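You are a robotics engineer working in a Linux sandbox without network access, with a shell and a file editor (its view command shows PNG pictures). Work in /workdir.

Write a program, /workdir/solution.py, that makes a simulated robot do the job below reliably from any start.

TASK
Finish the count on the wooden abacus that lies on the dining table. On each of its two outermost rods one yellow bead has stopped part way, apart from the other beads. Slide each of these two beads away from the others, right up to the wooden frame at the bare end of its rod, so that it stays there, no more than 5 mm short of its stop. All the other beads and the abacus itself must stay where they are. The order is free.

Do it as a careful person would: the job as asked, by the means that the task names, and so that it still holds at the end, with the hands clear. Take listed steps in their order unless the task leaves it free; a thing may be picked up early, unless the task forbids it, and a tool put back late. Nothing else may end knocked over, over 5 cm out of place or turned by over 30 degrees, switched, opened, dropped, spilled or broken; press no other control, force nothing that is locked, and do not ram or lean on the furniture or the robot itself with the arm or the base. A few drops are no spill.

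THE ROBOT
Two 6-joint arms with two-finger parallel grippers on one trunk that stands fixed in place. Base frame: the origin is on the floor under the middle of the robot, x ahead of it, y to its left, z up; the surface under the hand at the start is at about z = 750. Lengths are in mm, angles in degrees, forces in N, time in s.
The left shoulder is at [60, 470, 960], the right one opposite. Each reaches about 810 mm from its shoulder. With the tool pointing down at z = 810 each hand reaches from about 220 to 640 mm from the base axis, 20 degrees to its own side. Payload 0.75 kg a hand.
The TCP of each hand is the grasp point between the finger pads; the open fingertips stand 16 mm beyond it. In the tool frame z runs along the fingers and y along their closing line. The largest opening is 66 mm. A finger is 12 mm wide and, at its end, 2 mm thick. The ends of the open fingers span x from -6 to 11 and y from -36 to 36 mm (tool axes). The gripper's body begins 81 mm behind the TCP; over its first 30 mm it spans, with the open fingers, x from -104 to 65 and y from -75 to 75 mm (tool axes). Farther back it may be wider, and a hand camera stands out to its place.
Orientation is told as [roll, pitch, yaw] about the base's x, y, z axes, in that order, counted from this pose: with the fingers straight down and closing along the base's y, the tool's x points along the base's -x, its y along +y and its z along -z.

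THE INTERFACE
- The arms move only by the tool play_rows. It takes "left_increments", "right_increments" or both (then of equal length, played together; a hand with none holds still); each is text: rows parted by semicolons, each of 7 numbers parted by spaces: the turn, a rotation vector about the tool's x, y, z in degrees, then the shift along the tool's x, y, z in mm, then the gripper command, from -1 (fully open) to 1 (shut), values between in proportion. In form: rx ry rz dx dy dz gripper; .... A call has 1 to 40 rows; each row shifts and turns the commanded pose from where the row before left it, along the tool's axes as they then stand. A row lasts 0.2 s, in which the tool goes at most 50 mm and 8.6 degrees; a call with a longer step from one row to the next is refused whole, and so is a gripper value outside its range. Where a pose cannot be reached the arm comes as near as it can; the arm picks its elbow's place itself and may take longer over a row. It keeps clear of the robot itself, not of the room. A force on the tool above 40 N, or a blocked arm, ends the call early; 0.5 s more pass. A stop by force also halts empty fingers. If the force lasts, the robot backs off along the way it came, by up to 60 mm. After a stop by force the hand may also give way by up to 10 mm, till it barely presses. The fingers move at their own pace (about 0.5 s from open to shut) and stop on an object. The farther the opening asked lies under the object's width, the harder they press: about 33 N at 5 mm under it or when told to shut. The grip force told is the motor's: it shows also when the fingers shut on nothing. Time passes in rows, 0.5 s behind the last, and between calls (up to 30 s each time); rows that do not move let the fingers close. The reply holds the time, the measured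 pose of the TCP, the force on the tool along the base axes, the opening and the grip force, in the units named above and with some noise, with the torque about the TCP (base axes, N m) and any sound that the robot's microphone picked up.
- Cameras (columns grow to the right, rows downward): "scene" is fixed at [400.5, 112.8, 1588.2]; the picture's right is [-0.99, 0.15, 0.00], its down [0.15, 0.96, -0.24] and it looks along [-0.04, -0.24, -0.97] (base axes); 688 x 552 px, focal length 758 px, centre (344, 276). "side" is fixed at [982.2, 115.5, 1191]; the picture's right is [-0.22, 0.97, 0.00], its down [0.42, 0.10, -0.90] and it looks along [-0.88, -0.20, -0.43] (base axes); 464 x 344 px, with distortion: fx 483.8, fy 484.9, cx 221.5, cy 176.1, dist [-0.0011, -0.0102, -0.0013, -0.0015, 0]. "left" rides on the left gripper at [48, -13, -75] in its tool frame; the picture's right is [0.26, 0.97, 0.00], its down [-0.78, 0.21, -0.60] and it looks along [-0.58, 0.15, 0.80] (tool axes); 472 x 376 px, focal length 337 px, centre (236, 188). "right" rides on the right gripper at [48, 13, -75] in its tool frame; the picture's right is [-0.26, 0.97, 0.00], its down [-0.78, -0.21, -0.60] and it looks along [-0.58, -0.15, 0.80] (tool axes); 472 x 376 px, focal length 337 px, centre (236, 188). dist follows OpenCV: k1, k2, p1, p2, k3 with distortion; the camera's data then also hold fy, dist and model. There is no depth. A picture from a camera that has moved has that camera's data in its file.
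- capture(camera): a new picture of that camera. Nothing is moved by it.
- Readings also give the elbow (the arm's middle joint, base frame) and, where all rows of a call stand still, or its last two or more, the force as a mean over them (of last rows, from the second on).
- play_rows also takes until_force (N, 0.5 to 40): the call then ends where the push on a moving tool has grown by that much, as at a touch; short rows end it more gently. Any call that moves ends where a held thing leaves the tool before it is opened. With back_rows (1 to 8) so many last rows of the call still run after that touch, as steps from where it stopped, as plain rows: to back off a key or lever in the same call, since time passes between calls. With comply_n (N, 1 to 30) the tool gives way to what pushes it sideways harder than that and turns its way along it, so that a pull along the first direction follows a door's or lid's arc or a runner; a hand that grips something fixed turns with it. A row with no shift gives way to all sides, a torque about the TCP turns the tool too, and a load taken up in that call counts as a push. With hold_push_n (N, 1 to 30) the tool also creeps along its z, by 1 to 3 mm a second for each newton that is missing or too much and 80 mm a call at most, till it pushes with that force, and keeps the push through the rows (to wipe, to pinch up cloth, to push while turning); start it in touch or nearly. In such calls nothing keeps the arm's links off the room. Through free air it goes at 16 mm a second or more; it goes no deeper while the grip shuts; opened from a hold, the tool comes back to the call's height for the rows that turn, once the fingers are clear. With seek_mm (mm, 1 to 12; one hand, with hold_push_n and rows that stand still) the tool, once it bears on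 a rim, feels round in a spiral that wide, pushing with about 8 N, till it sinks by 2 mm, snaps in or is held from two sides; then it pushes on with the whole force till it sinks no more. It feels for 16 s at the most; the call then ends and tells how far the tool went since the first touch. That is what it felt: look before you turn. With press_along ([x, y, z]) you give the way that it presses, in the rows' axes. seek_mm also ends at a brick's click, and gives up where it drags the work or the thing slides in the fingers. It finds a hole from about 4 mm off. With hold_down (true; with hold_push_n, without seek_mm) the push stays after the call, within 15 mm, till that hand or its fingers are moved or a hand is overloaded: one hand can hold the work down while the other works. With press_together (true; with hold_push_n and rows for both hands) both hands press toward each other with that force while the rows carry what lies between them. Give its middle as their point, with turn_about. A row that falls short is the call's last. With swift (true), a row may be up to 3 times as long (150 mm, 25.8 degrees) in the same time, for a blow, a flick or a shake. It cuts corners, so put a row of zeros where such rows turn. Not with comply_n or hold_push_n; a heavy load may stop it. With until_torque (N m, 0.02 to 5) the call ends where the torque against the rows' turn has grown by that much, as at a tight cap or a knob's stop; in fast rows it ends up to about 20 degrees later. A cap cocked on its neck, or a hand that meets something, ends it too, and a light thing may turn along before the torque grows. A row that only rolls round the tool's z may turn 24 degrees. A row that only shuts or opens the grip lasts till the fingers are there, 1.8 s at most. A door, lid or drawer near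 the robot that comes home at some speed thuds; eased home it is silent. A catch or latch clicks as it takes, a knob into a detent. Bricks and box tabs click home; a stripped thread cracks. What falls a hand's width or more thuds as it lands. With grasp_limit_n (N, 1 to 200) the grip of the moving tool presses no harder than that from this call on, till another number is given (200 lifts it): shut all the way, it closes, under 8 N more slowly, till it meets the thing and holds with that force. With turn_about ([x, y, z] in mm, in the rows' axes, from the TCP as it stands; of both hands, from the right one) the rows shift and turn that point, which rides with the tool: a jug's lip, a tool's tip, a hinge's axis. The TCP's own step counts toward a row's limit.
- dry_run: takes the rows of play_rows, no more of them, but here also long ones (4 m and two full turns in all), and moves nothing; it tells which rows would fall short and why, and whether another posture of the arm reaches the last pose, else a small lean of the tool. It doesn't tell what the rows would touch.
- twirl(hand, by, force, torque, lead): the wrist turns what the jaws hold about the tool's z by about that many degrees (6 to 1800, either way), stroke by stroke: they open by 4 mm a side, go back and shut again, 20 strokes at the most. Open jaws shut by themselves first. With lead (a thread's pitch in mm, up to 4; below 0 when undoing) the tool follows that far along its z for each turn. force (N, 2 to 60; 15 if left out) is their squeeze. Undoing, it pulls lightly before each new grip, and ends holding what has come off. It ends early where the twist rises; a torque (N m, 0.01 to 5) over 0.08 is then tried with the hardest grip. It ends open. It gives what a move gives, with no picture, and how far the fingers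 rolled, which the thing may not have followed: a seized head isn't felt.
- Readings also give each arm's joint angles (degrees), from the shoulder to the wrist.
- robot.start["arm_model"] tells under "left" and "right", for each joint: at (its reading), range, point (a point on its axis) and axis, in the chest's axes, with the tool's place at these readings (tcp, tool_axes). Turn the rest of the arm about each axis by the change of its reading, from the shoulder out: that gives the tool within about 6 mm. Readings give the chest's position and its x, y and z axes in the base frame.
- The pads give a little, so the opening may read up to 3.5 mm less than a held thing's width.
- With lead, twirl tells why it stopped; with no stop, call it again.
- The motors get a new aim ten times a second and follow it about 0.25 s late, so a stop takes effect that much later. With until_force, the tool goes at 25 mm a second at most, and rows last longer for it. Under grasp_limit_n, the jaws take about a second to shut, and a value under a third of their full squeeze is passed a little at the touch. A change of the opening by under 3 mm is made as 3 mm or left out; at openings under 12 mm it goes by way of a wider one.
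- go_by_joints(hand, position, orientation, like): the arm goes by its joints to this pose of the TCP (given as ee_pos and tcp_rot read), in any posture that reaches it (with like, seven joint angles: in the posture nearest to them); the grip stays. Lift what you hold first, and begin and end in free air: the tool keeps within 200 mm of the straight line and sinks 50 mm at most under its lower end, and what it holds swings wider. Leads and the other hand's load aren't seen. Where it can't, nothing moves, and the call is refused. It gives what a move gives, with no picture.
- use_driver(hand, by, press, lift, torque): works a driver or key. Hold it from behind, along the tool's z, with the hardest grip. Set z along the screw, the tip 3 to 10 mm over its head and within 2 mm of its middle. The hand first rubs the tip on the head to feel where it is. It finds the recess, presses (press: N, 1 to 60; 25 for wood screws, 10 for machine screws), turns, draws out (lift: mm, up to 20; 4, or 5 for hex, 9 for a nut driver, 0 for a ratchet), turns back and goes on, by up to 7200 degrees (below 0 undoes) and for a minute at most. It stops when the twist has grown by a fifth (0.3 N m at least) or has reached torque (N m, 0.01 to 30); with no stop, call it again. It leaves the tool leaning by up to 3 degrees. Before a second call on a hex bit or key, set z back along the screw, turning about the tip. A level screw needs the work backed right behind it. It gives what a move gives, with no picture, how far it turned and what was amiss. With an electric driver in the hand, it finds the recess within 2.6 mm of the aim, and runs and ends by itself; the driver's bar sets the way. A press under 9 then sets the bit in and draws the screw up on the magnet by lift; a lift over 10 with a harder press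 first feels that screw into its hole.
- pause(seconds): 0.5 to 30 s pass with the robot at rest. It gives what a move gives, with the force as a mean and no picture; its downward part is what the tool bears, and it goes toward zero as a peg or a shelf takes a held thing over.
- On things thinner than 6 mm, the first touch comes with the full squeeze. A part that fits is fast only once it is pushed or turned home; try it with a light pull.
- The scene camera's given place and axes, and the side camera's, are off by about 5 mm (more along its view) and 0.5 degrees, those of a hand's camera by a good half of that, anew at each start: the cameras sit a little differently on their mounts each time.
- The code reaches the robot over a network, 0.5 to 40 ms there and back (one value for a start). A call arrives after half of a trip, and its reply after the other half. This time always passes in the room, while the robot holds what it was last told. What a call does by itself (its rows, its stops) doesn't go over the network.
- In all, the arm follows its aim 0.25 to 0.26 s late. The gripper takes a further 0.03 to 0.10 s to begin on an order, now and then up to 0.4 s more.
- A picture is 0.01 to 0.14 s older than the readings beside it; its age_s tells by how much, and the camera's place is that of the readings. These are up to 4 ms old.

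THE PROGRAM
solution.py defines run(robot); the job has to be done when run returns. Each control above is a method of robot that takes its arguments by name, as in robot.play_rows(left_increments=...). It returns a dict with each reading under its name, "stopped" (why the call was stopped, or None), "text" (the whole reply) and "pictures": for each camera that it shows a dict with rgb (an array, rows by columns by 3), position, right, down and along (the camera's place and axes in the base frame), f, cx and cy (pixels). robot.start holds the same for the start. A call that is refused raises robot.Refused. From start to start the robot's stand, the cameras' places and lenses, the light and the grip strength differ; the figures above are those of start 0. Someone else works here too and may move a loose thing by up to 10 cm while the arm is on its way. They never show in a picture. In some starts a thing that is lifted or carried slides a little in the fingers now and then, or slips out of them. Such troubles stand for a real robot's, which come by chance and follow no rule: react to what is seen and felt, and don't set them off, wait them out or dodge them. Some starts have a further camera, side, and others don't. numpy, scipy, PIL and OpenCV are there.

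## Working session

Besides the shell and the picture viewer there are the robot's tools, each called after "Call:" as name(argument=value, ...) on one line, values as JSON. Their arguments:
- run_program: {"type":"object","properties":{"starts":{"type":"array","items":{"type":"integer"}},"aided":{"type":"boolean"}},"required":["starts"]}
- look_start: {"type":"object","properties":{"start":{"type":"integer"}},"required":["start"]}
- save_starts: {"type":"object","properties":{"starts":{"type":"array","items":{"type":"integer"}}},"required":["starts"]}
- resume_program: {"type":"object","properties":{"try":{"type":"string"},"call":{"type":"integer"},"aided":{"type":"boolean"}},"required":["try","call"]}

Start 0 reads:
t: 0.0
left_ee_pos: [337.2, 108.3, 1039.3]
left_tcp_rot: [0.6, 0.5, -0.1]
left_wrist_force: [-0.2, 0.8, 0.2]
left_moment: [-0.01, 0.02, -0.03]
left_finger_gap: 66.1
left_grasp_force: 0.0
left_joint angles: [52.5, 20.1, 0.0, 66.6, 0.1, 94.1, 52.4]
left_elbow: [157.1, 344.0, 1221.0]
right_ee_pos: [325.7, -139.2, 1052.6]
right_tcp_rot: [-0.6, 0.4, 0.0]
right_wrist_force: [0.7, 0.5, -0.2]
right_moment: [-0.06, 0.02, 0.0]
right_finger_gap: 66.1
right_grasp_force: 0.1
right_joint angles: [51.3, 13.3, 0.0, 74.0, -0.1, 93.4, 51.2]
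right_elbow: [139.1, -371.1, 1238.0]
chest position: [-0.0, -0.1, 960.1]
chest axes: [[1.0, -0.0002, 0.0], [0.0002, 1.0, 0.0], [0.0, 0.0, 1.0]]
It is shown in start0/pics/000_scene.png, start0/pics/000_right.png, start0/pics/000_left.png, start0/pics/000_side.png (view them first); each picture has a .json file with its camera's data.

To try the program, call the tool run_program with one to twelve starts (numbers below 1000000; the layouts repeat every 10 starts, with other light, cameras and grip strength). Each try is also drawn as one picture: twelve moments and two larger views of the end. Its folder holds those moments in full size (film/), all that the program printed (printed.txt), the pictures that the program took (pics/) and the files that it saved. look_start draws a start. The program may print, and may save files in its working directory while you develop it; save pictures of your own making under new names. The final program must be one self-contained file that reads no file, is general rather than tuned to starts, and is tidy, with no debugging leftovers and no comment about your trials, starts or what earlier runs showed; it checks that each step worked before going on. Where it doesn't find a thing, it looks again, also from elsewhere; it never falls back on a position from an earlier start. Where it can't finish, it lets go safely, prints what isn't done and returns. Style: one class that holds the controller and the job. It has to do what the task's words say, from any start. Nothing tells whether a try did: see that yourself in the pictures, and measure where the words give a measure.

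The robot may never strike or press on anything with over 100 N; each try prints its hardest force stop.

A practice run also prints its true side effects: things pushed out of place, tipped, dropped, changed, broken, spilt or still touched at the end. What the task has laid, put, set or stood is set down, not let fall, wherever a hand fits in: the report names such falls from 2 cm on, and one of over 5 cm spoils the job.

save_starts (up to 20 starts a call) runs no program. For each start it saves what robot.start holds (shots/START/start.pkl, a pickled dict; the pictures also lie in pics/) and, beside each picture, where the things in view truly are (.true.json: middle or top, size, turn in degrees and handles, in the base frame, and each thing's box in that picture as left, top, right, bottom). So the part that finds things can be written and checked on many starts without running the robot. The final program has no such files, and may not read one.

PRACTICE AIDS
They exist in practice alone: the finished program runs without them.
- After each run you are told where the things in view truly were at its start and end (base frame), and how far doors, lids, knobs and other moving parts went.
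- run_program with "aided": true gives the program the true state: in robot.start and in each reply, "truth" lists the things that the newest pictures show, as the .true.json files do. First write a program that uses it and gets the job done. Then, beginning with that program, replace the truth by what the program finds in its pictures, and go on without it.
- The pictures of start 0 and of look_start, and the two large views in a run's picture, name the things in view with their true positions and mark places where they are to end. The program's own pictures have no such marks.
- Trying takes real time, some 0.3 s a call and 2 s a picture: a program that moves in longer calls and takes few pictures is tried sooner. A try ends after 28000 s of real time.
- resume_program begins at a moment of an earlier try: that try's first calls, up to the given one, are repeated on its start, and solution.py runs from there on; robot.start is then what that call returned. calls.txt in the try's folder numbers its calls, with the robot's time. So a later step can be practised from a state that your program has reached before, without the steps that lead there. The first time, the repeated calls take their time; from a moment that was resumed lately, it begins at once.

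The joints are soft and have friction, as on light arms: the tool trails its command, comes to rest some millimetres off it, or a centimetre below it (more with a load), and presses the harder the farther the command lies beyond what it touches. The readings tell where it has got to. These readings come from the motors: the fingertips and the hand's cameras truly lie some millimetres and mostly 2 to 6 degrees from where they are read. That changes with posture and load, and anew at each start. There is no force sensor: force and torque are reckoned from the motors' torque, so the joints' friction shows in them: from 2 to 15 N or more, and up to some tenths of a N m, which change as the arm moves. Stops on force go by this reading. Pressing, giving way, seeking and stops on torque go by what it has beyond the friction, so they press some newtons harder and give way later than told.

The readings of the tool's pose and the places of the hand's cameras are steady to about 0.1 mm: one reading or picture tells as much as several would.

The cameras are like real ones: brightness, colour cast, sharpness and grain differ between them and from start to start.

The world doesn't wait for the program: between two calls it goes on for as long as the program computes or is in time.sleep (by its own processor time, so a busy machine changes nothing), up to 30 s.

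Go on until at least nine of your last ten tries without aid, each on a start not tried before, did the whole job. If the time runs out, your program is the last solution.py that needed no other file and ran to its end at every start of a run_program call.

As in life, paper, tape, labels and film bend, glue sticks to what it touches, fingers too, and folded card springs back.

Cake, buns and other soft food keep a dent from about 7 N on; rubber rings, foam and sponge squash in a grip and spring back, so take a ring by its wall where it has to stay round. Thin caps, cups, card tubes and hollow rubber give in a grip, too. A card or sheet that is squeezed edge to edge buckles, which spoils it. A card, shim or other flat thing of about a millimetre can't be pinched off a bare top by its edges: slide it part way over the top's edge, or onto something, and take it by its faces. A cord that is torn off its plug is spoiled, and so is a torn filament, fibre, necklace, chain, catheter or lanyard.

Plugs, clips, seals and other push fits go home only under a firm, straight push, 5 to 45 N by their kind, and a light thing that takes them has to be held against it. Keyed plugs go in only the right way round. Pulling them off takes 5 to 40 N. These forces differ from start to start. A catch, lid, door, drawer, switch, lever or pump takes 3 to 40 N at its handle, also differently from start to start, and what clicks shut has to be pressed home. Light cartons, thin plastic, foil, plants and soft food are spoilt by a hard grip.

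```bash
cd /workdir; ls -laR . | head -60; cat start0/pics/*.json
```

```text
.:
total 16
drwxr-xr-x  4 agent agent 4096 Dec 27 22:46 .
drwxr-xr-x 22 root  root  4096 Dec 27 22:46 ..
drwxr-xr-x  2 agent agent 4096 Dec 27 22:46 pics
drwxr-xr-x  3 agent agent 4096 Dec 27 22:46 start0

./pics:
total 8
drwxr-xr-x 2 agent agent 4096 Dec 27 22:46 .
drwxr-xr-x 4 agent agent 4096 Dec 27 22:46 ..

./start0:
total 12
drwxr-xr-x 3 agent agent 4096 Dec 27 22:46 .
drwxr-xr-x 4 agent agent 4096 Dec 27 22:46 ..
drwxr-xr-x 2 agent agent 4096 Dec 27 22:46 pics

./start0/pics:
total 1360
drwxr-xr-x 2 agent agent   4096 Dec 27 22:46 .
drwxr-xr-x 3 agent agent   4096 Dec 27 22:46 ..
-rw-r--r-- 1 agent agent    194 Jan  1  1970 000_left.json
-rw-r--r-- 1 agent agent 281000 Jan  1  1970 000_left.png
-rw-r--r-- 1 agent agent    198 Jan  1  1970 000_right.json
-rw-r--r-- 1 agent agent 289540 Jan  1  1970 000_right.png
-rw-r--r-- 1 agent agent    196 Jan  1  1970 000_scene.json
-rw-r--r-- 1 agent agent 551415 Jan  1  1970 000_scene.png
-rw-r--r-- 1 agent agent    275 Jan  1  1970 000_side.json
-rw-r--r-- 1 agent agent 237730 Jan  1  1970 000_side.png
{"position": [289.5, 94.0, 1114.0], "right": [-0.256, 0.9666, 0.0114], "down": [0.7798, 0.1996, 0.5933], "along": [0.5712, 0.1608, -0.8049], "f": 337.1, "cx": 236.0, "cy": 188.0, "age_s": 0.055}{"position": [278.2, -125.4, 1127.2], "right": [0.2541, 0.9671, -0.0109], "down": [0.7792, -0.1981, 0.5947], "along": [0.573, -0.1596, -0.8039], "f": 337.1, "cx": 236.0, "cy": 188.0, "age_s": 0.033}{"position": [400.5, 112.8, 1588.2], "right": [-0.9886, 0.1506, 0.0], "down": [0.1461, 0.9586, -0.2445], "along": [-0.0368, -0.2417, -0.9697], "f": 758.3, "cx": 344.0, "cy": 276.0, "age_s": 0.104}{"position": [982.2, 115.5, 1191.0], "right": [-0.2249, 0.9744, 0.0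], "down": [0.418, 0.0965, -0.9033], "along": [-0.8802, -0.2031, -0.429], "f": 483.8, "cx": 221.5, "cy": 176.1, "fy": 484.9, "dist": [-0.0011, -0.0102, -0.0013, -0.0015, 0], "model": "radial", "age_s": 0.072}
```

View /workdir/start0/pics/000_scene.png

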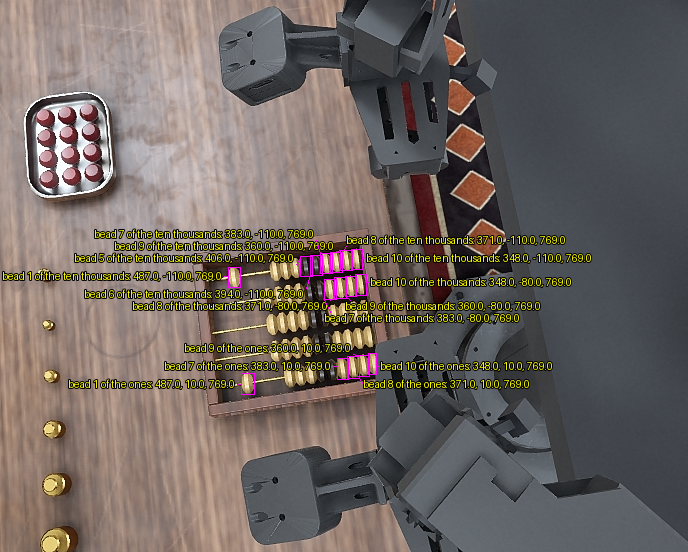

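View /workdir/start0/pics/000_right.png

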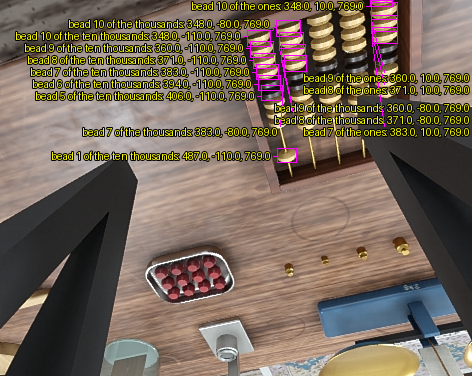

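View /workdir/start0/pics/000_left.png

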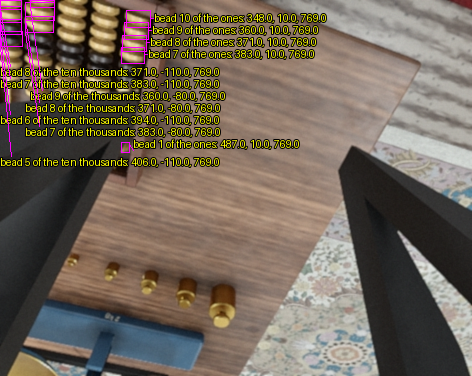

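View /workdir/start0/pics/000_side.png

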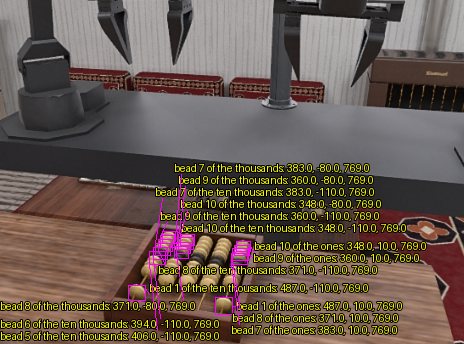

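Call:
save_starts(starts=[0,1,2,3,4,5,6,7,8,9,10,11,12,13,14,15,16,17,18,19])

```text
shots/0: start.pkl, pics/000_scene.true.json, pics/000_right.true.json, pics/000_left.true.json, pics/000_side.true.json
shots/1: start.pkl, pics/000_scene.true.json, pics/000_right.true.json, pics/000_left.true.json, pics/000_side.true.json
shots/2: start.pkl, pics/000_scene.true.json, pics/000_right.true.json, pics/000_left.true.json, pics/000_side.true.json
shots/3: start.pkl, pics/000_scene.true.json, pics/000_right.true.json, pics/000_left.true.json, pics/000_side.true.json
shots/4: start.pkl, pics/000_scene.true.json, pics/000_right.true.json, pics/000_left.true.json, pics/000_side.true.json
shots/5: start.pkl, pics/000_scene.true.json, pics/000_right.true.json, pics/000_left.true.json, pics/000_side.true.json
shots/6: start.pkl, pics/000_scene.true.json, pics/000_right.true.json, pics/000_left.true.json, pics/000_side.true.json
shots/7: start.pkl, pics/000_scene.true.json, pics/000_right.true.json, pics/000_left.true.json, pics/000_side.true.json
shots/8: start.pkl, pics/000_scene.true.json, pics/000_right.true.json, pics/000_left.true.json, pics/000_side.true.json
shots/9: start.pkl, pics/000_scene.true.json, pics/000_right.true.json, pics/000_left.true.json, pics/000_side.true.json
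shots/10: start.pkl, pics/000_scene.true.json, pics/000_right.true.json, pics/000_left.true.json, pics/000_side.true.json
shots/11: start.pkl, pics/000_scene.true.json, pics/000_right.true.json, pics/000_left.true.json, pics/000_side.true.json
shots/12: start.pkl, pics/000_scene.true.json, pics/000_right.true.json, pics/000_left.true.json, pics/000_side.true.json
shots/13: start.pkl, pics/000_scene.true.json, pics/000_right.true.json, pics/000_left.true.json, pics/000_side.true.json
shots/14: start.pkl, pics/000_scene.true.json, pics/000_right.true.json, pics/000_left.true.json, pics/000_side.true.json
shots/15: start.pkl, pics/000_scene.true.json, pics/000_right.true.json, pics/000_left.true.json, pics/000_side.true.json
shots/16: start.pkl, pics/000_scene.true.json, pics/000_right.true.json, pics/000_left.true.json, pics/000_side.true.json
shots/17: start.pkl, pics/000_scene.true.json, pics/000_right.true.json, pics/000_left.true.json, pics/000_side.true.json
shots/18: start.pkl, pics/000_scene.true.json, pics/000_right.true.json, pics/000_left.true.json, pics/000_side.true.json
shots/19: start.pkl, pics/000_scene.true.json, pics/000_right.true.json, pics/000_left.true.json, pics/000_side.true.json
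```

```bash
cd /workdir; ls shots/0 shots/0/pics; cat shots/0/pics/000_scene.true.json | head -c 6000; echo; python3 -c "
import pickle
d=pickle.load(open('shots/0/start.pkl','rb'))
for k,v in d.items():
    if k=='pictures':
        for c,p in v.items(): print(c,{a:(b if a!='rgb' else b.shape) for a,b in p.items()})
    else: print(k,repr(v))
"; nproc; python3 --version; python3 -c "import cv2,scipy,numpy;print(cv2.__version__,scipy.__version__,numpy.__version__)"; pip list 2>/dev/null
```

```text
shots/0:
pics
start.pkl

shots/0/pics:
000_left.json
000_left.png
000_left.true.json
000_right.json
000_right.png
000_right.true.json
000_scene.json
000_scene.png
000_scene.true.json
000_side.json
000_side.png
000_side.true.json
{"time_s": 0.0, "things": [{"name": "bead 1 of the ones", "centre": [487.0, 10.0, 769.0], "moves": "slides", "axis": [1.0, 0.0, 0.0], "now": 35.0, "shut_open": [0.0, 60.0], "box": [241, 373, 254, 394]}, {"name": "bead 1 of the ten thousands", "centre": [487.0, -110.0, 769.0], "moves": "slides", "axis": [1.0, 0.0, 0.0], "now": 35.0, "shut_open": [0.0, 60.0], "box": [228, 267, 240, 287]}, {"name": "bead 10 of the ten thousands", "centre": [348.0, -110.0, 769.0], "moves": "slides", "axis": [1.0, 0.0, 0.0], "now": 0.0, "shut_open": [0.0, 60.0], "box": [351, 249, 362, 269]}, {"name": "bead 9 of the ten thousands", "centre": [360.0, -110.0, 769.0], "moves": "slides", "axis": [1.0, 0.0, 0.0], "now": 0.0, "shut_open": [0.0, 60.0], "box": [340, 250, 352, 270]}, {"name": "bead 8 of the ten thousands", "centre": [371.0, -110.0, 769.0], "moves": "slides", "axis": [1.0, 0.0, 0.0], "now": 0.0, "shut_open": [0.0, 60.0], "box": [330, 252, 342, 272]}, {"name": "bead 10 of the thousands", "centre": [348.0, -80.0, 769.0], "moves": "slides", "axis": [1.0, 0.0, 0.0], "now":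 0.0, "shut_open": [0.0, 60.0], "box": [355, 274, 366, 295]}, {"name": "bead 10 of the ones", "centre": [348.0, 10.0, 769.0], "moves": "slides", "axis": [1.0, 0.0, 0.0], "now": 0.0, "shut_open": [0.0, 60.0], "box": [368, 353, 376, 374]}, {"name": "bead 7 of the ten thousands", "centre": [383.0, -110.0, 769.0], "moves": "slides", "axis": [1.0, 0.0, 0.0], "now": 0.0, "shut_open": [0.0, 60.0], "box": [320, 253, 332, 273]}, {"name": "bead 9 of the thousands", "centre": [360.0, -80.0, 769.0], "moves": "slides", "axis": [1.0, 0.0, 0.0], "now": 0.0, "shut_open": [0.0, 60.0], "box": [345, 276, 356, 296]}, {"name": "bead 9 of the ones", "centre": [360.0, 10.0, 769.0], "moves": "slides", "axis": [1.0, 0.0, 0.0], "now": 0.0, "shut_open": [0.0, 60.0], "box": [357, 355, 369, 376]}, {"name": "bead 8 of the thousands", "centre": [371.0, -80.0, 769.0], "moves": "slides", "axis": [1.0, 0.0, 0.0], "now": 0.0, "shut_open": [0.0, 60.0], "box": [334, 277, 346, 298]}, {"name": "bead 8 of the ones", "centre": [371.0, 10.0, 769.0], "moves": "slides", "axis": [1.0, 0.0, 0.0], "now": 0.0, "shut_open": [0.0, 60.0], "box": [347, 356, 359, 378]}, {"name": "bead 6 of the ten thousands", "centre": [394.0, -110.0, 769.0], "moves": "slides", "axis": [1.0, 0.0, 0.0], "now": 0.0, "shut_open": [0.0, 60.0], "box": [310, 255, 322, 275]}, {"name": "bead 7 of the ones", "centre": [383.0, 10.0, 769.0], "moves": "slides", "axis": [1.0, 0.0, 0.0], "now": 0.0, "shut_open": [0.0, 60.0], "box": [337, 358, 348, 379]}, {"name": "bead 7 of the thousands", "centre": [383.0, -80.0, 769.0], "moves": "slides", "axis": [1.0, 0.0, 0.0], "now": 0.0, "shut_open": [0.0, 60.0], "box": [324, 279, 336, 299]}, {"name": "bead 5 of the ten thousands", "centre": [406.0, -110.0, 769.0], "moves": "slides", "axis": [1.0, 0.0, 0.0], "now":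 0.0, "shut_open": [0.0, 60.0], "box": [300, 256, 312, 276]}]}
stopped None
text 't: 0.0\nleft_ee_pos: [337.2, 108.3, 1039.3]\nleft_tcp_rot: [0.6, 0.5, -0.1]\nleft_wrist_force: [-0.2, 0.8, 0.2]\nleft_moment: [-0.01, 0.02, -0.03]\nleft_finger_gap: 66.1\nleft_grasp_force: 0.0\nleft_joint angles: [52.5, 20.1, 0.0, 66.6, 0.1, 94.1, 52.4]\nleft_elbow: [157.1, 344.0, 1221.0]\nright_ee_pos: [325.7, -139.2, 1052.6]\nright_tcp_rot: [-0.6, 0.4, 0.0]\nright_wrist_force: [0.7, 0.5, -0.2]\nright_moment: [-0.06, 0.02, 0.0]\nright_finger_gap: 66.1\nright_grasp_force: 0.1\nright_joint angles: [51.3, 13.3, 0.0, 74.0, -0.1, 93.4, 51.2]\nright_elbow: [139.1, -371.1, 1238.0]\nchest position: [-0.0, -0.1, 960.1]\nchest axes: [[1.0, -0.0002, 0.0], [0.0002, 1.0, 0.0], [0.0, 0.0, 1.0]]'
t 0.0
left_ee_pos [337.2, 108.3, 1039.3]
left_tcp_rot [0.6, 0.5, -0.1]
left_wrist_force [-0.2, 0.8, 0.2]
left_moment [-0.01, 0.02, -0.03]
left_finger_gap 66.1
left_grasp_force 0.0
left_joint angles [52.5, 20.1, 0.0, 66.6, 0.1, 94.1, 52.4]
left_elbow [157.1, 344.0, 1221.0]
right_ee_pos [325.7, -139.2, 1052.6]
right_tcp_rot [-0.6, 0.4, 0.0]
right_wrist_force [0.7, 0.5, -0.2]
right_moment [-0.06, 0.02, 0.0]
right_finger_gap 66.1
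right_grasp_force 0.1
right_joint angles [51.3, 13.3, 0.0, 74.0, -0.1, 93.4, 51.2]
right_elbow [139.1, -371.1, 1238.0]
chest position [-0.0, -0.1, 960.1]
chest axes [[1.0, -0.0002, 0.0], [0.0002, 1.0, 0.0], [0.0, 0.0, 1.0]]
scene {'position': array([ 400.5,  112.8, 1588.2]), 'right': array([-0.9886,  0.1506,  0.    ]), 'down': array([ 0.1461,  0.9586, -0.2445]), 'along': array([-0.0368, -0.2417, -0.9697]), 'f': 758.3, 'cx': 344.0, 'cy': 276.0, 'age_s': 0.104, 'rgb': (552, 688, 3)}
right {'position': array([ 278.2, -125.4, 1127.2]), 'right': array([ 0.2541,  0.9671, -0.0109]), 'down': array([ 0.7792, -0.1981,  0.5947]), 'along': array([ 0.573 , -0.1596, -0.8039]), 'f': 337.1, 'cx': 236.0, 'cy': 188.0, 'age_s': 0.033, 'rgb': (376, 472, 3)}
left {'position': array([ 289.5,   94. , 1114. ]), 'right': array([-0.256 ,  0.9666,  0.0114]), 'down': array([0.7798, 0.1996, 0.5933]), 'along': array([ 0.5712,  0.1608, -0.8049]), 'f': 337.1, 'cx': 236.0, 'cy': 188.0, 'age_s': 0.055, 'rgb': (376, 472, 3)}
side {'position': array([ 982.2,  115.5, 1191. ]), 'right': array([-0.2249,  0.9744,  0.    ]), 'down': array([ 0.418 ,  0.0965, -0.9033]), 'along': array([-0.8802, -0.2031, -0.429 ]), 'f': 483.8, 'cx': 221.5, 'cy': 176.1, 'fy': 484.9, 'dist': array([-0.0011, -0.0102, -0.0013, -0.0015,  0.    ]), 'model': 'radial', 'age_s': 0.072, 'rgb': (344, 464, 3)}
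arm_model {'left': {'at': [52.49, 20.06, 0.0, 66.56, 0.08, 94.14, 52.4], 'range': [[-175.0, 175.0], [-104.0, 70.0], [0.0, 0.0], [2.0, 178.0], [-175.0, 175.0], [-105.0, 126.0], [-175.0, 175.0]], 'point': [[60.0, 470.0, -48.0], [60.0, 470.0, 0.0], [60.0, 470.0, 0.0], [156.7, 344.0, 261.4], [278.3, 185.6, 273.1], [339.1, 106.4, 279.0], [338.1, 107.4, 174.3]], 'axis': [[0.0, 0.0, -1.0], [0.7933, 0.6089, 0.0], [0.0, 0.0, 0.0], [0.7933, 0.6089, 0.0], [-0.6078, 0.7919, -0.0589], [0.7933, 0.6088, -0.0014], [0.0092, -0.0097, 0.9999]], 'slides': [False, False, False, False, False, False, False], 'tcp': [337.3, 108.4, 79.3], 'tool_axes': [[-1.0, 0.0008, 0.0084], [0.0009, 1.0, 0.0097], [-0.0084, 0.0097, -0.9999]]}, 'right': {'at': [51.27, 13.3, 0.0, 74.0, -0.05, 93.4, 51.19], 'range': [[-175.0, 175.0], [-104.0, 70.0], [0.0, 0.0], [2.0, 178.0], [-175.0, 175.0], [-105.0, 126.0], [-175.0, 175.0]], 'point': [[60.0, -470.0, -48.1], [60.0, -470.0, 0.0], [60.0, -470.0, 0.0], [139.5, -370.9, 278.2], [264.5, -215.1, 287.6], [327.0, -137.2, 292.3], [326.2, -138.2, 187.6]], 'axis': [[0.0, 0.0, 1.0], [-0.7801, 0.6257, 0.0], [0.0, 0.0, 0.0], [-0.7801, 0.6257, 0.0], [0.625, 0.7792, 0.047], [-0.78, 0.6257, -0.0009], [-0.0071, -0.0102, -0.9999]], 'slides': [False, False, False, False, False, False, False], 'tcp': [325.6, -139.2, 92.6], 'tool_axes': [[-1.0, -0.0004, 0.0063], [-0.0005, 0.9999, -0.0102], [-0.0063, -0.0102, -0.9999]]}}
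2
Python 3.13.15
4.12.0 1.16.1 2.3.5
```

```bash
cd /workdir; mkdir -p dev; cat > dev/summ.py <<'E'
import pickle,json,glob,numpy as np,cv2
for s in range(20):
    d=pickle.load(open(f'shots/{s}/start.pkl','rb'))
    th={}
    for f in glob.glob(f'shots/{s}/pics/*.true.json'):
        for t in json.load(open(f))['things']: th[t['name']]=t
    print(s,list(d['pictures']), d['left_ee_pos'], d['right_ee_pos'], d['chest position'], d['pictures']['scene']['position'], d['pictures']['scene']['f'], d['pictures']['scene']['rgb'].shape, d['pictures']['left']['rgb'].shape, d['pictures']['left']['f'])
    for n,t in th.items():
        if t.get('now',1)!=0 or 'bead 10' in n: print('    ',n,{k:v for k,v in t.items() if k not in('name','box','moves')})
E
python3 dev/summ.py
python3 - <<'E'
import pickle,numpy as np,cv2
for k,rng in enumerate([range(0,6),range(6,12),range(12,18)]):
    ims=[cv2.resize(pickle.load(open(f'/workdir/shots/{s}/start.pkl','rb'))['pictures']['scene']['rgb'],(688,552)) for s in rng]
    m=np.vstack([np.hstack(ims[:3]),np.hstack(ims[3:])])
    cv2.imwrite(f'/workdir/dev/m{k}.png',m[...,::-1])
E
```

```text
0 ['scene', 'right', 'left', 'side'] [337.2, 108.3, 1039.3] [325.7, -139.2, 1052.6] [-0.0, -0.1, 960.1] [ 400.5  112.8 1588.2] 758.3 (552, 688, 3) (376, 472, 3) 337.1
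     bead 1 of the ones {'centre': [487.0, 10.0, 769.0], 'axis': [1.0, 0.0, 0.0], 'now': 35.0, 'shut_open': [0.0, 60.0]}
     bead 1 of the ten thousands {'centre': [487.0, -110.0, 769.0], 'axis': [1.0, 0.0, 0.0], 'now': 35.0, 'shut_open': [0.0, 60.0]}
     bead 10 of the ten thousands {'centre': [348.0, -110.0, 769.0], 'axis': [1.0, 0.0, 0.0], 'now': 0.0, 'shut_open': [0.0, 60.0]}
     bead 10 of the thousands {'centre': [348.0, -80.0, 769.0], 'axis': [1.0, 0.0, 0.0], 'now': 0.0, 'shut_open': [0.0, 60.0]}
     bead 10 of the ones {'centre': [348.0, 10.0, 769.0], 'axis': [1.0, 0.0, 0.0], 'now': 0.0, 'shut_open': [0.0, 60.0]}
1 ['scene', 'right', 'left', 'side'] [371.9, 192.2, 1012.1] [323.0, -144.9, 1049.5] [0.1, -0.1, 960.1] [ 445.7   43.9 1583. ] 758.3 (552, 688, 3) (376, 472, 3) 337.1
     bead 1 of the ones {'centre': [437.0, 60.0, 769.0], 'axis': [1.0, 0.0, 0.0], 'now': 35.0, 'shut_open': [0.0, 60.0]}
     bead 1 of the ten thousands {'centre': [437.0, -60.0, 769.0], 'axis': [1.0, 0.0, 0.0], 'now': 35.0, 'shut_open': [0.0, 60.0]}
     bead 10 of the ones {'centre': [298.0, 60.0, 769.0], 'axis': [1.0, 0.0, 0.0], 'now': 0.0, 'shut_open': [0.0, 60.0]}
     bead 10 of the ten thousands {'centre': [298.0, -60.0, 769.0], 'axis': [1.0, 0.0, 0.0], 'now': 0.0, 'shut_open': [0.0, 60.0]}
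2 ['scene', 'right', 'left', 'side'] [388.3, 153.8, 966.6] [370.4, -193.9, 1016.0] [-0.0, -0.1, 959.9] [ 163.9   39.3 1556.1] 758.3 (552, 688, 3) (376, 472, 3) 337.1
     bead 1 of the ones {'centre': [487.0, 60.0, 769.0], 'axis': [1.0, 0.0, 0.0], 'now': 35.0, 'shut_open': [0.0, 60.0]}
     bead 1 of the ten thousands {'centre': [487.0, -60.0, 769.0], 'axis': [1.0, 0.0, 0.0], 'now': 35.0, 'shut_open': [0.0, 60.0]}
     bead 10 of the ones {'centre': [348.0, 60.0, 769.0], 'axis': [1.0, 0.0, 0.0], 'now': 0.0, 'shut_open': [0.0, 60.0]}
3 ['scene', 'right', 'left', 'side'] [335.6, 112.6, 1006.5] [394.2, -257.8, 989.1] [-0.0, 0.1, 960.0] [ 259.3  -84.4 1584.2] 758.3 (552, 688, 3) (376, 472, 3) 337.1
     bead 1 of the ones {'centre': [487.0, 10.0, 769.0], 'axis': [1.0, 0.0, 0.0], 'now': 35.0, 'shut_open': [0.0, 60.0]}
     bead 1 of the ten thousands {'centre': [487.0, -110.0, 769.0], 'axis': [1.0, 0.0, 0.0], 'now': 35.0, 'shut_open': [0.0, 60.0]}
     bead 10 of the ones {'centre': [348.0, 10.0, 769.0], 'axis': [1.0, 0.0, 0.0], 'now': 0.0, 'shut_open': [0.0, 60.0]}
4 ['scene', 'right', 'left', 'side'] [329.7, 130.8, 1040.3] [325.7, -138.5, 1052.0] [-0.1, -0.1, 960.0] [ 583.8  -34.7 1534.8] 758.3 (552, 688, 3) (376, 472, 3) 337.1
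     bead 1 of the ones {'centre': [437.0, 60.0, 769.0], 'axis': [1.0, 0.0, 0.0], 'now': 35.0, 'shut_open': [0.0, 60.0]}
     bead 1 of the ten thousands {'centre': [437.0, -60.0, 769.0], 'axis': [1.0, 0.0, 0.0], 'now': 35.0, 'shut_open': [0.0, 60.0]}
     bead 10 of the ones {'centre': [298.0, 60.0, 769.0], 'axis': [1.0, 0.0, 0.0], 'now': 0.0, 'shut_open': [0.0, 60.0]}
     bead 10 of the tens {'centre': [298.0, 30.0, 769.0], 'axis': [1.0, 0.0, 0.0], 'now': 0.0, 'shut_open': [0.0, 60.0]}
5 ['scene', 'right', 'left', 'side'] [323.7, 143.6, 1035.0] [331.0, -126.1, 1010.2] [-0.0, -0.2, 960.0] [ 535.4   25.9 1567. ] 758.3 (552, 688, 3) (376, 472, 3) 337.1
     bead 1 of the ones {'centre': [487.0, 60.0, 769.0], 'axis': [1.0, 0.0, 0.0], 'now': 35.0, 'shut_open': [0.0, 60.0]}
     bead 1 of the ten thousands {'centre': [487.0, -60.0, 769.0], 'axis': [1.0, 0.0, 0.0], 'now': 35.0, 'shut_open': [0.0, 60.0]}
     bead 10 of the ten thousands {'centre': [348.0, -60.0, 769.0], 'axis': [1.0, 0.0, 0.0], 'now': 0.0, 'shut_open': [0.0, 60.0]}
     bead 10 of the thousands {'centre': [348.0, -30.0, 769.0], 'axis': [1.0, 0.0, 0.0], 'now': 0.0, 'shut_open': [0.0, 60.0]}
6 ['scene', 'right', 'left', 'side'] [338.2, 105.0, 988.7] [322.6, -145.4, 1005.7] [-0.1, 0.2, 959.8] [ 150.9   11.2 1557.2] 758.3 (552, 688, 3) (376, 472, 3) 337.1
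     bead 1 of the ones {'centre': [487.0, 10.0, 769.0], 'axis': [1.0, 0.0, 0.0], 'now': 35.0, 'shut_open': [0.0, 60.0]}
     bead 1 of the ten thousands {'centre': [487.0, -110.0, 769.0], 'axis': [1.0, 0.0, 0.0], 'now': 35.0, 'shut_open': [0.0, 60.0]}
     bead 10 of the ones {'centre': [348.0, 10.0, 769.0], 'axis': [1.0, 0.0, 0.0], 'now': 0.0, 'shut_open': [0.0, 60.0]}
     bead 10 of the ten thousands {'centre': [348.0, -110.0, 769.0], 'axis': [1.0, 0.0, 0.0], 'now': 0.0, 'shut_open': [0.0, 60.0]}
     bead 10 of the thousands {'centre': [348.0, -80.0, 769.0], 'axis': [1.0, 0.0, 0.0], 'now': 0.0, 'shut_open': [0.0, 60.0]}
7 ['scene', 'right', 'left', 'side'] [375.7, 184.0, 1018.9] [325.7, -139.6, 1056.7] [-0.0, -0.1, 959.9] [ 180.2   10.4 1578.5] 758.3 (552, 688, 3) (376, 472, 3) 337.1
     bead 1 of the ones {'centre': [437.0, 60.0, 769.0], 'axis': [1.0, 0.0, 0.0], 'now': 35.0, 'shut_open': [0.0, 60.0]}
     bead 1 of the ten thousands {'centre': [437.0, -60.0, 769.0], 'axis': [1.0, 0.0, 0.0], 'now': 35.0, 'shut_open': [0.0, 60.0]}
     bead 10 of the ones {'centre': [298.0, 60.0, 769.0], 'axis': [1.0, 0.0, 0.0], 'now': 0.0, 'shut_open': [0.0, 60.0]}
8 ['scene', 'right', 'left', 'side'] [379.2, 176.5, 974.6] [333.7, -118.9, 1033.5] [-0.1, 0.0, 960.1] [ 521.9  162.8 1565.7] 758.3 (552, 688, 3) (376, 472, 3) 337.1
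     bead 1 of the ones {'centre': [487.0, 60.0, 769.0], 'axis': [1.0, 0.0, 0.0], 'now': 35.0, 'shut_open': [0.0, 60.0]}
     bead 1 of the ten thousands {'centre': [487.0, -60.0, 769.0], 'axis': [1.0, 0.0, 0.0], 'now': 35.0, 'shut_open': [0.0, 60.0]}
     bead 10 of the ones {'centre': [348.0, 60.0, 769.0], 'axis': [1.0, 0.0, 0.0], 'now': 0.0, 'shut_open': [0.0, 60.0]}
9 ['scene', 'right', 'left', 'side'] [401.3, 115.5, 956.2] [422.8, -277.8, 1028.4] [0.1, 0.0, 960.0] [ 311.3 -115.7 1595.6] 758.3 (552, 688, 3) (376, 472, 3) 337.1
     bead 1 of the ones {'centre': [487.0, 10.0, 769.0], 'axis': [1.0, 0.0, 0.0], 'now': 35.0, 'shut_open': [0.0, 60.0]}
     bead 1 of the ten thousands {'centre': [487.0, -110.0, 769.0], 'axis': [1.0, 0.0, 0.0], 'now': 35.0, 'shut_open': [0.0, 60.0]}
     bead 10 of the ones {'centre': [348.0, 10.0, 769.0], 'axis': [1.0, 0.0, 0.0], 'now': 0.0, 'shut_open': [0.0, 60.0]}
10 ['scene', 'right', 'left', 'side'] [328.0, 132.6, 989.8] [376.7, -181.3, 1010.0] [0.1, -0.1, 960.2] [ 371.1 -153.6 1583. ] 758.3 (552, 688, 3) (376, 472, 3) 337.1
     bead 1 of the ones {'centre': [487.0, 10.0, 769.0], 'axis': [1.0, 0.0, 0.0], 'now': 35.0, 'shut_open': [0.0, 60.0]}
     bead 1 of the ten thousands {'centre': [487.0, -110.0, 769.0], 'axis': [1.0, 0.0, 0.0], 'now': 35.0, 'shut_open': [0.0, 60.0]}
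     bead 10 of the ten thousands {'centre': [348.0, -110.0, 769.0], 'axis': [1.0, 0.0, 0.0], 'now': 0.0, 'shut_open': [0.0, 60.0]}
     bead 10 of the ones {'centre': [348.0, 10.0, 769.0], 'axis': [1.0, 0.0, 0.0], 'now': 0.0, 'shut_open': [0.0, 60.0]}
11 ['scene', 'right', 'left', 'side'] [331.6, 126.2, 1000.9] [268.3, -109.6, 1062.6] [-0.2, 0.1, 959.9] [ 510.3   22.7 1562.4] 758.3 (552, 688, 3) (376, 472, 3) 337.1
     bead 1 of the ones {'centre': [437.0, 60.0, 769.0], 'axis': [1.0, 0.0, 0.0], 'now': 35.0, 'shut_open': [0.0, 60.0]}
     bead 1 of the ten thousands {'centre': [437.0, -60.0, 769.0], 'axis': [1.0, 0.0, 0.0], 'now': 35.0, 'shut_open': [0.0, 60.0]}
     bead 10 of the ones {'centre': [298.0, 60.0, 769.0], 'axis': [1.0, 0.0, 0.0], 'now': 0.0, 'shut_open': [0.0, 60.0]}
12 ['scene', 'right', 'left', 'side'] [383.4, 165.5, 958.1] [319.9, -151.1, 1058.9] [-0.1, -0.0, 959.8] [ 634.1  -15.  1535.9] 758.3 (552, 688, 3) (376, 472, 3) 337.1
     bead 1 of the ones {'centre': [487.0, 60.0, 769.0], 'axis': [1.0, 0.0, 0.0], 'now': 35.0, 'shut_open': [0.0, 60.0]}
     bead 1 of the ten thousands {'centre': [487.0, -60.0, 769.0], 'axis': [1.0, 0.0, 0.0], 'now': 35.0, 'shut_open': [0.0, 60.0]}
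     bead 10 of the ones {'centre': [348.0, 60.0, 769.0], 'axis': [1.0, 0.0, 0.0], 'now': 0.0, 'shut_open': [0.0, 60.0]}
13 ['scene', 'right', 'left', 'side'] [404.8, 104.7, 955.0] [371.3, -191.8, 983.5] [0.1, -0.2, 959.9] [ 625.1  -94.3 1536.6] 758.3 (552, 688, 3) (376, 472, 3) 337.1
     bead 1 of the ones {'centre': [487.0, 10.0, 769.0], 'axis': [1.0, 0.0, 0.0], 'now': 35.0, 'shut_open': [0.0, 60.0]}
     bead 1 of the ten thousands {'centre': [487.0, -110.0, 769.0], 'axis': [1.0, 0.0, 0.0], 'now': 35.0, 'shut_open': [0.0, 60.0]}
     bead 10 of the ones {'centre': [348.0, 10.0, 769.0], 'axis': [1.0, 0.0, 0.0], 'now': 0.0, 'shut_open': [0.0, 60.0]}
14 ['scene', 'right', 'left', 'side'] [312.1, 168.1, 1061.4] [332.0, -121.8, 1025.3] [0.1, 0.1, 960.1] [ 516.5  123.1 1557. ] 758.3 (552, 688, 3) (376, 472, 3) 337.1
     bead 1 of the ones {'centre': [437.0, 60.0, 769.0], 'axis': [1.0, 0.0, 0.0], 'now': 35.0, 'shut_open': [0.0, 60.0]}
     bead 1 of the ten thousands {'centre': [437.0, -60.0, 769.0], 'axis': [1.0, 0.0, 0.0], 'now': 35.0, 'shut_open': [0.0, 60.0]}
     bead 10 of the ten thousands {'centre': [298.0, -60.0, 769.0], 'axis': [1.0, 0.0, 0.0], 'now': 0.0, 'shut_open': [0.0, 60.0]}
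15 ['scene', 'right', 'left', 'side'] [336.7, 110.3, 1004.1] [370.9, -193.7, 1000.9] [-0.1, -0.0, 959.9] [ 510.8 -154.  1582.5] 758.3 (552, 688, 3) (376, 472, 3) 337.1
     bead 1 of the ones {'centre': [487.0, 60.0, 769.0], 'axis': [1.0, 0.0, 0.0], 'now': 35.0, 'shut_open': [0.0, 60.0]}
     bead 1 of the ten thousands {'centre': [487.0, -60.0, 769.0], 'axis': [1.0, 0.0, 0.0], 'now': 35.0, 'shut_open': [0.0, 60.0]}
     bead 10 of the ones {'centre': [348.0, 60.0, 769.0], 'axis': [1.0, 0.0, 0.0], 'now': 0.0, 'shut_open': [0.0, 60.0]}
     bead 10 of the tens {'centre': [348.0, 30.0, 769.0], 'axis': [1.0, 0.0, 0.0], 'now': 0.0, 'shut_open': [0.0, 60.0]}
     bead 10 of the hundreds {'centre': [348.0, 0.0, 769.0], 'axis': [1.0, 0.0, 0.0], 'now': 0.0, 'shut_open': [0.0, 60.0]}
16 ['scene', 'right', 'left', 'side'] [344.3, 83.7, 1043.9] [358.7, -214.7, 1035.1] [0.2, 0.1, 959.8] [ 333.2 -202.4 1575.9] 758.3 (552, 688, 3) (376, 472, 3) 337.1
     bead 1 of the ones {'centre': [487.0, 10.0, 769.0], 'axis': [1.0, 0.0, 0.0], 'now': 35.0, 'shut_open': [0.0, 60.0]}
     bead 1 of the ten thousands {'centre': [487.0, -110.0, 769.0], 'axis': [1.0, 0.0, 0.0], 'now': 35.0, 'shut_open': [0.0, 60.0]}
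     bead 10 of the ones {'centre': [348.0, 10.0, 769.0], 'axis': [1.0, 0.0, 0.0], 'now': 0.0, 'shut_open': [0.0, 60.0]}
     bead 10 of the ten thousands {'centre': [348.0, -110.0, 769.0], 'axis': [1.0, 0.0, 0.0], 'now': 0.0, 'shut_open': [0.0, 60.0]}
17 ['scene', 'right', 'left', 'side'] [333.2, 120.4, 1044.5] [318.0, -155.2, 1025.2] [0.1, 0.1, 960.0] [ 510.9  104.6 1553.6] 758.3 (552, 688, 3) (376, 472, 3) 337.1
     bead 1 of the ones {'centre': [437.0, 60.0, 769.0], 'axis': [1.0, 0.0, 0.0], 'now': 35.0, 'shut_open': [0.0, 60.0]}
     bead 1 of the ten thousands {'centre': [437.0, -60.0, 769.0], 'axis': [1.0, 0.0, 0.0], 'now': 35.0, 'shut_open': [0.0, 60.0]}
     bead 10 of the ten thousands {'centre': [298.0, -60.0, 769.0], 'axis': [1.0, 0.0, 0.0], 'now': 0.0, 'shut_open': [0.0, 60.0]}
18 ['scene', 'right', 'left', 'side'] [337.9, 106.4, 1014.8] [380.1, -173.6, 960.3] [-0.1, -0.1, 960.0] [ 339.3  -98.2 1595.2] 758.3 (552, 688, 3) (376, 472, 3) 337.1
     bead 1 of the ones {'centre': [487.0, 60.0, 769.0], 'axis': [1.0, 0.0, 0.0], 'now': 35.0, 'shut_open': [0.0, 60.0]}
     bead 1 of the ten thousands {'centre': [487.0, -60.0, 769.0], 'axis': [1.0, 0.0, 0.0], 'now': 35.0, 'shut_open': [0.0, 60.0]}
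     bead 10 of the ten thousands {'centre': [348.0, -60.0, 769.0], 'axis': [1.0, 0.0, 0.0], 'now': 0.0, 'shut_open': [0.0, 60.0]}
19 ['scene', 'right', 'left', 'side'] [407.3, 92.6, 956.6] [322.7, -145.6, 1003.0] [0.1, 0.0, 960.0] [ 571.6   92.8 1553.1] 758.3 (552, 688, 3) (376, 472, 3) 337.1
     bead 1 of the ones {'centre': [487.0, 10.0, 769.0], 'axis': [1.0, 0.0, 0.0], 'now': 35.0, 'shut_open': [0.0, 60.0]}
     bead 1 of the ten thousands {'centre': [487.0, -110.0, 769.0], 'axis': [1.0, 0.0, 0.0], 'now': 35.0, 'shut_open': [0.0, 60.0]}
     bead 10 of the ones {'centre': [348.0, 10.0, 769.0], 'axis': [1.0, 0.0, 0.0], 'now': 0.0, 'shut_open': [0.0, 60.0]}
```

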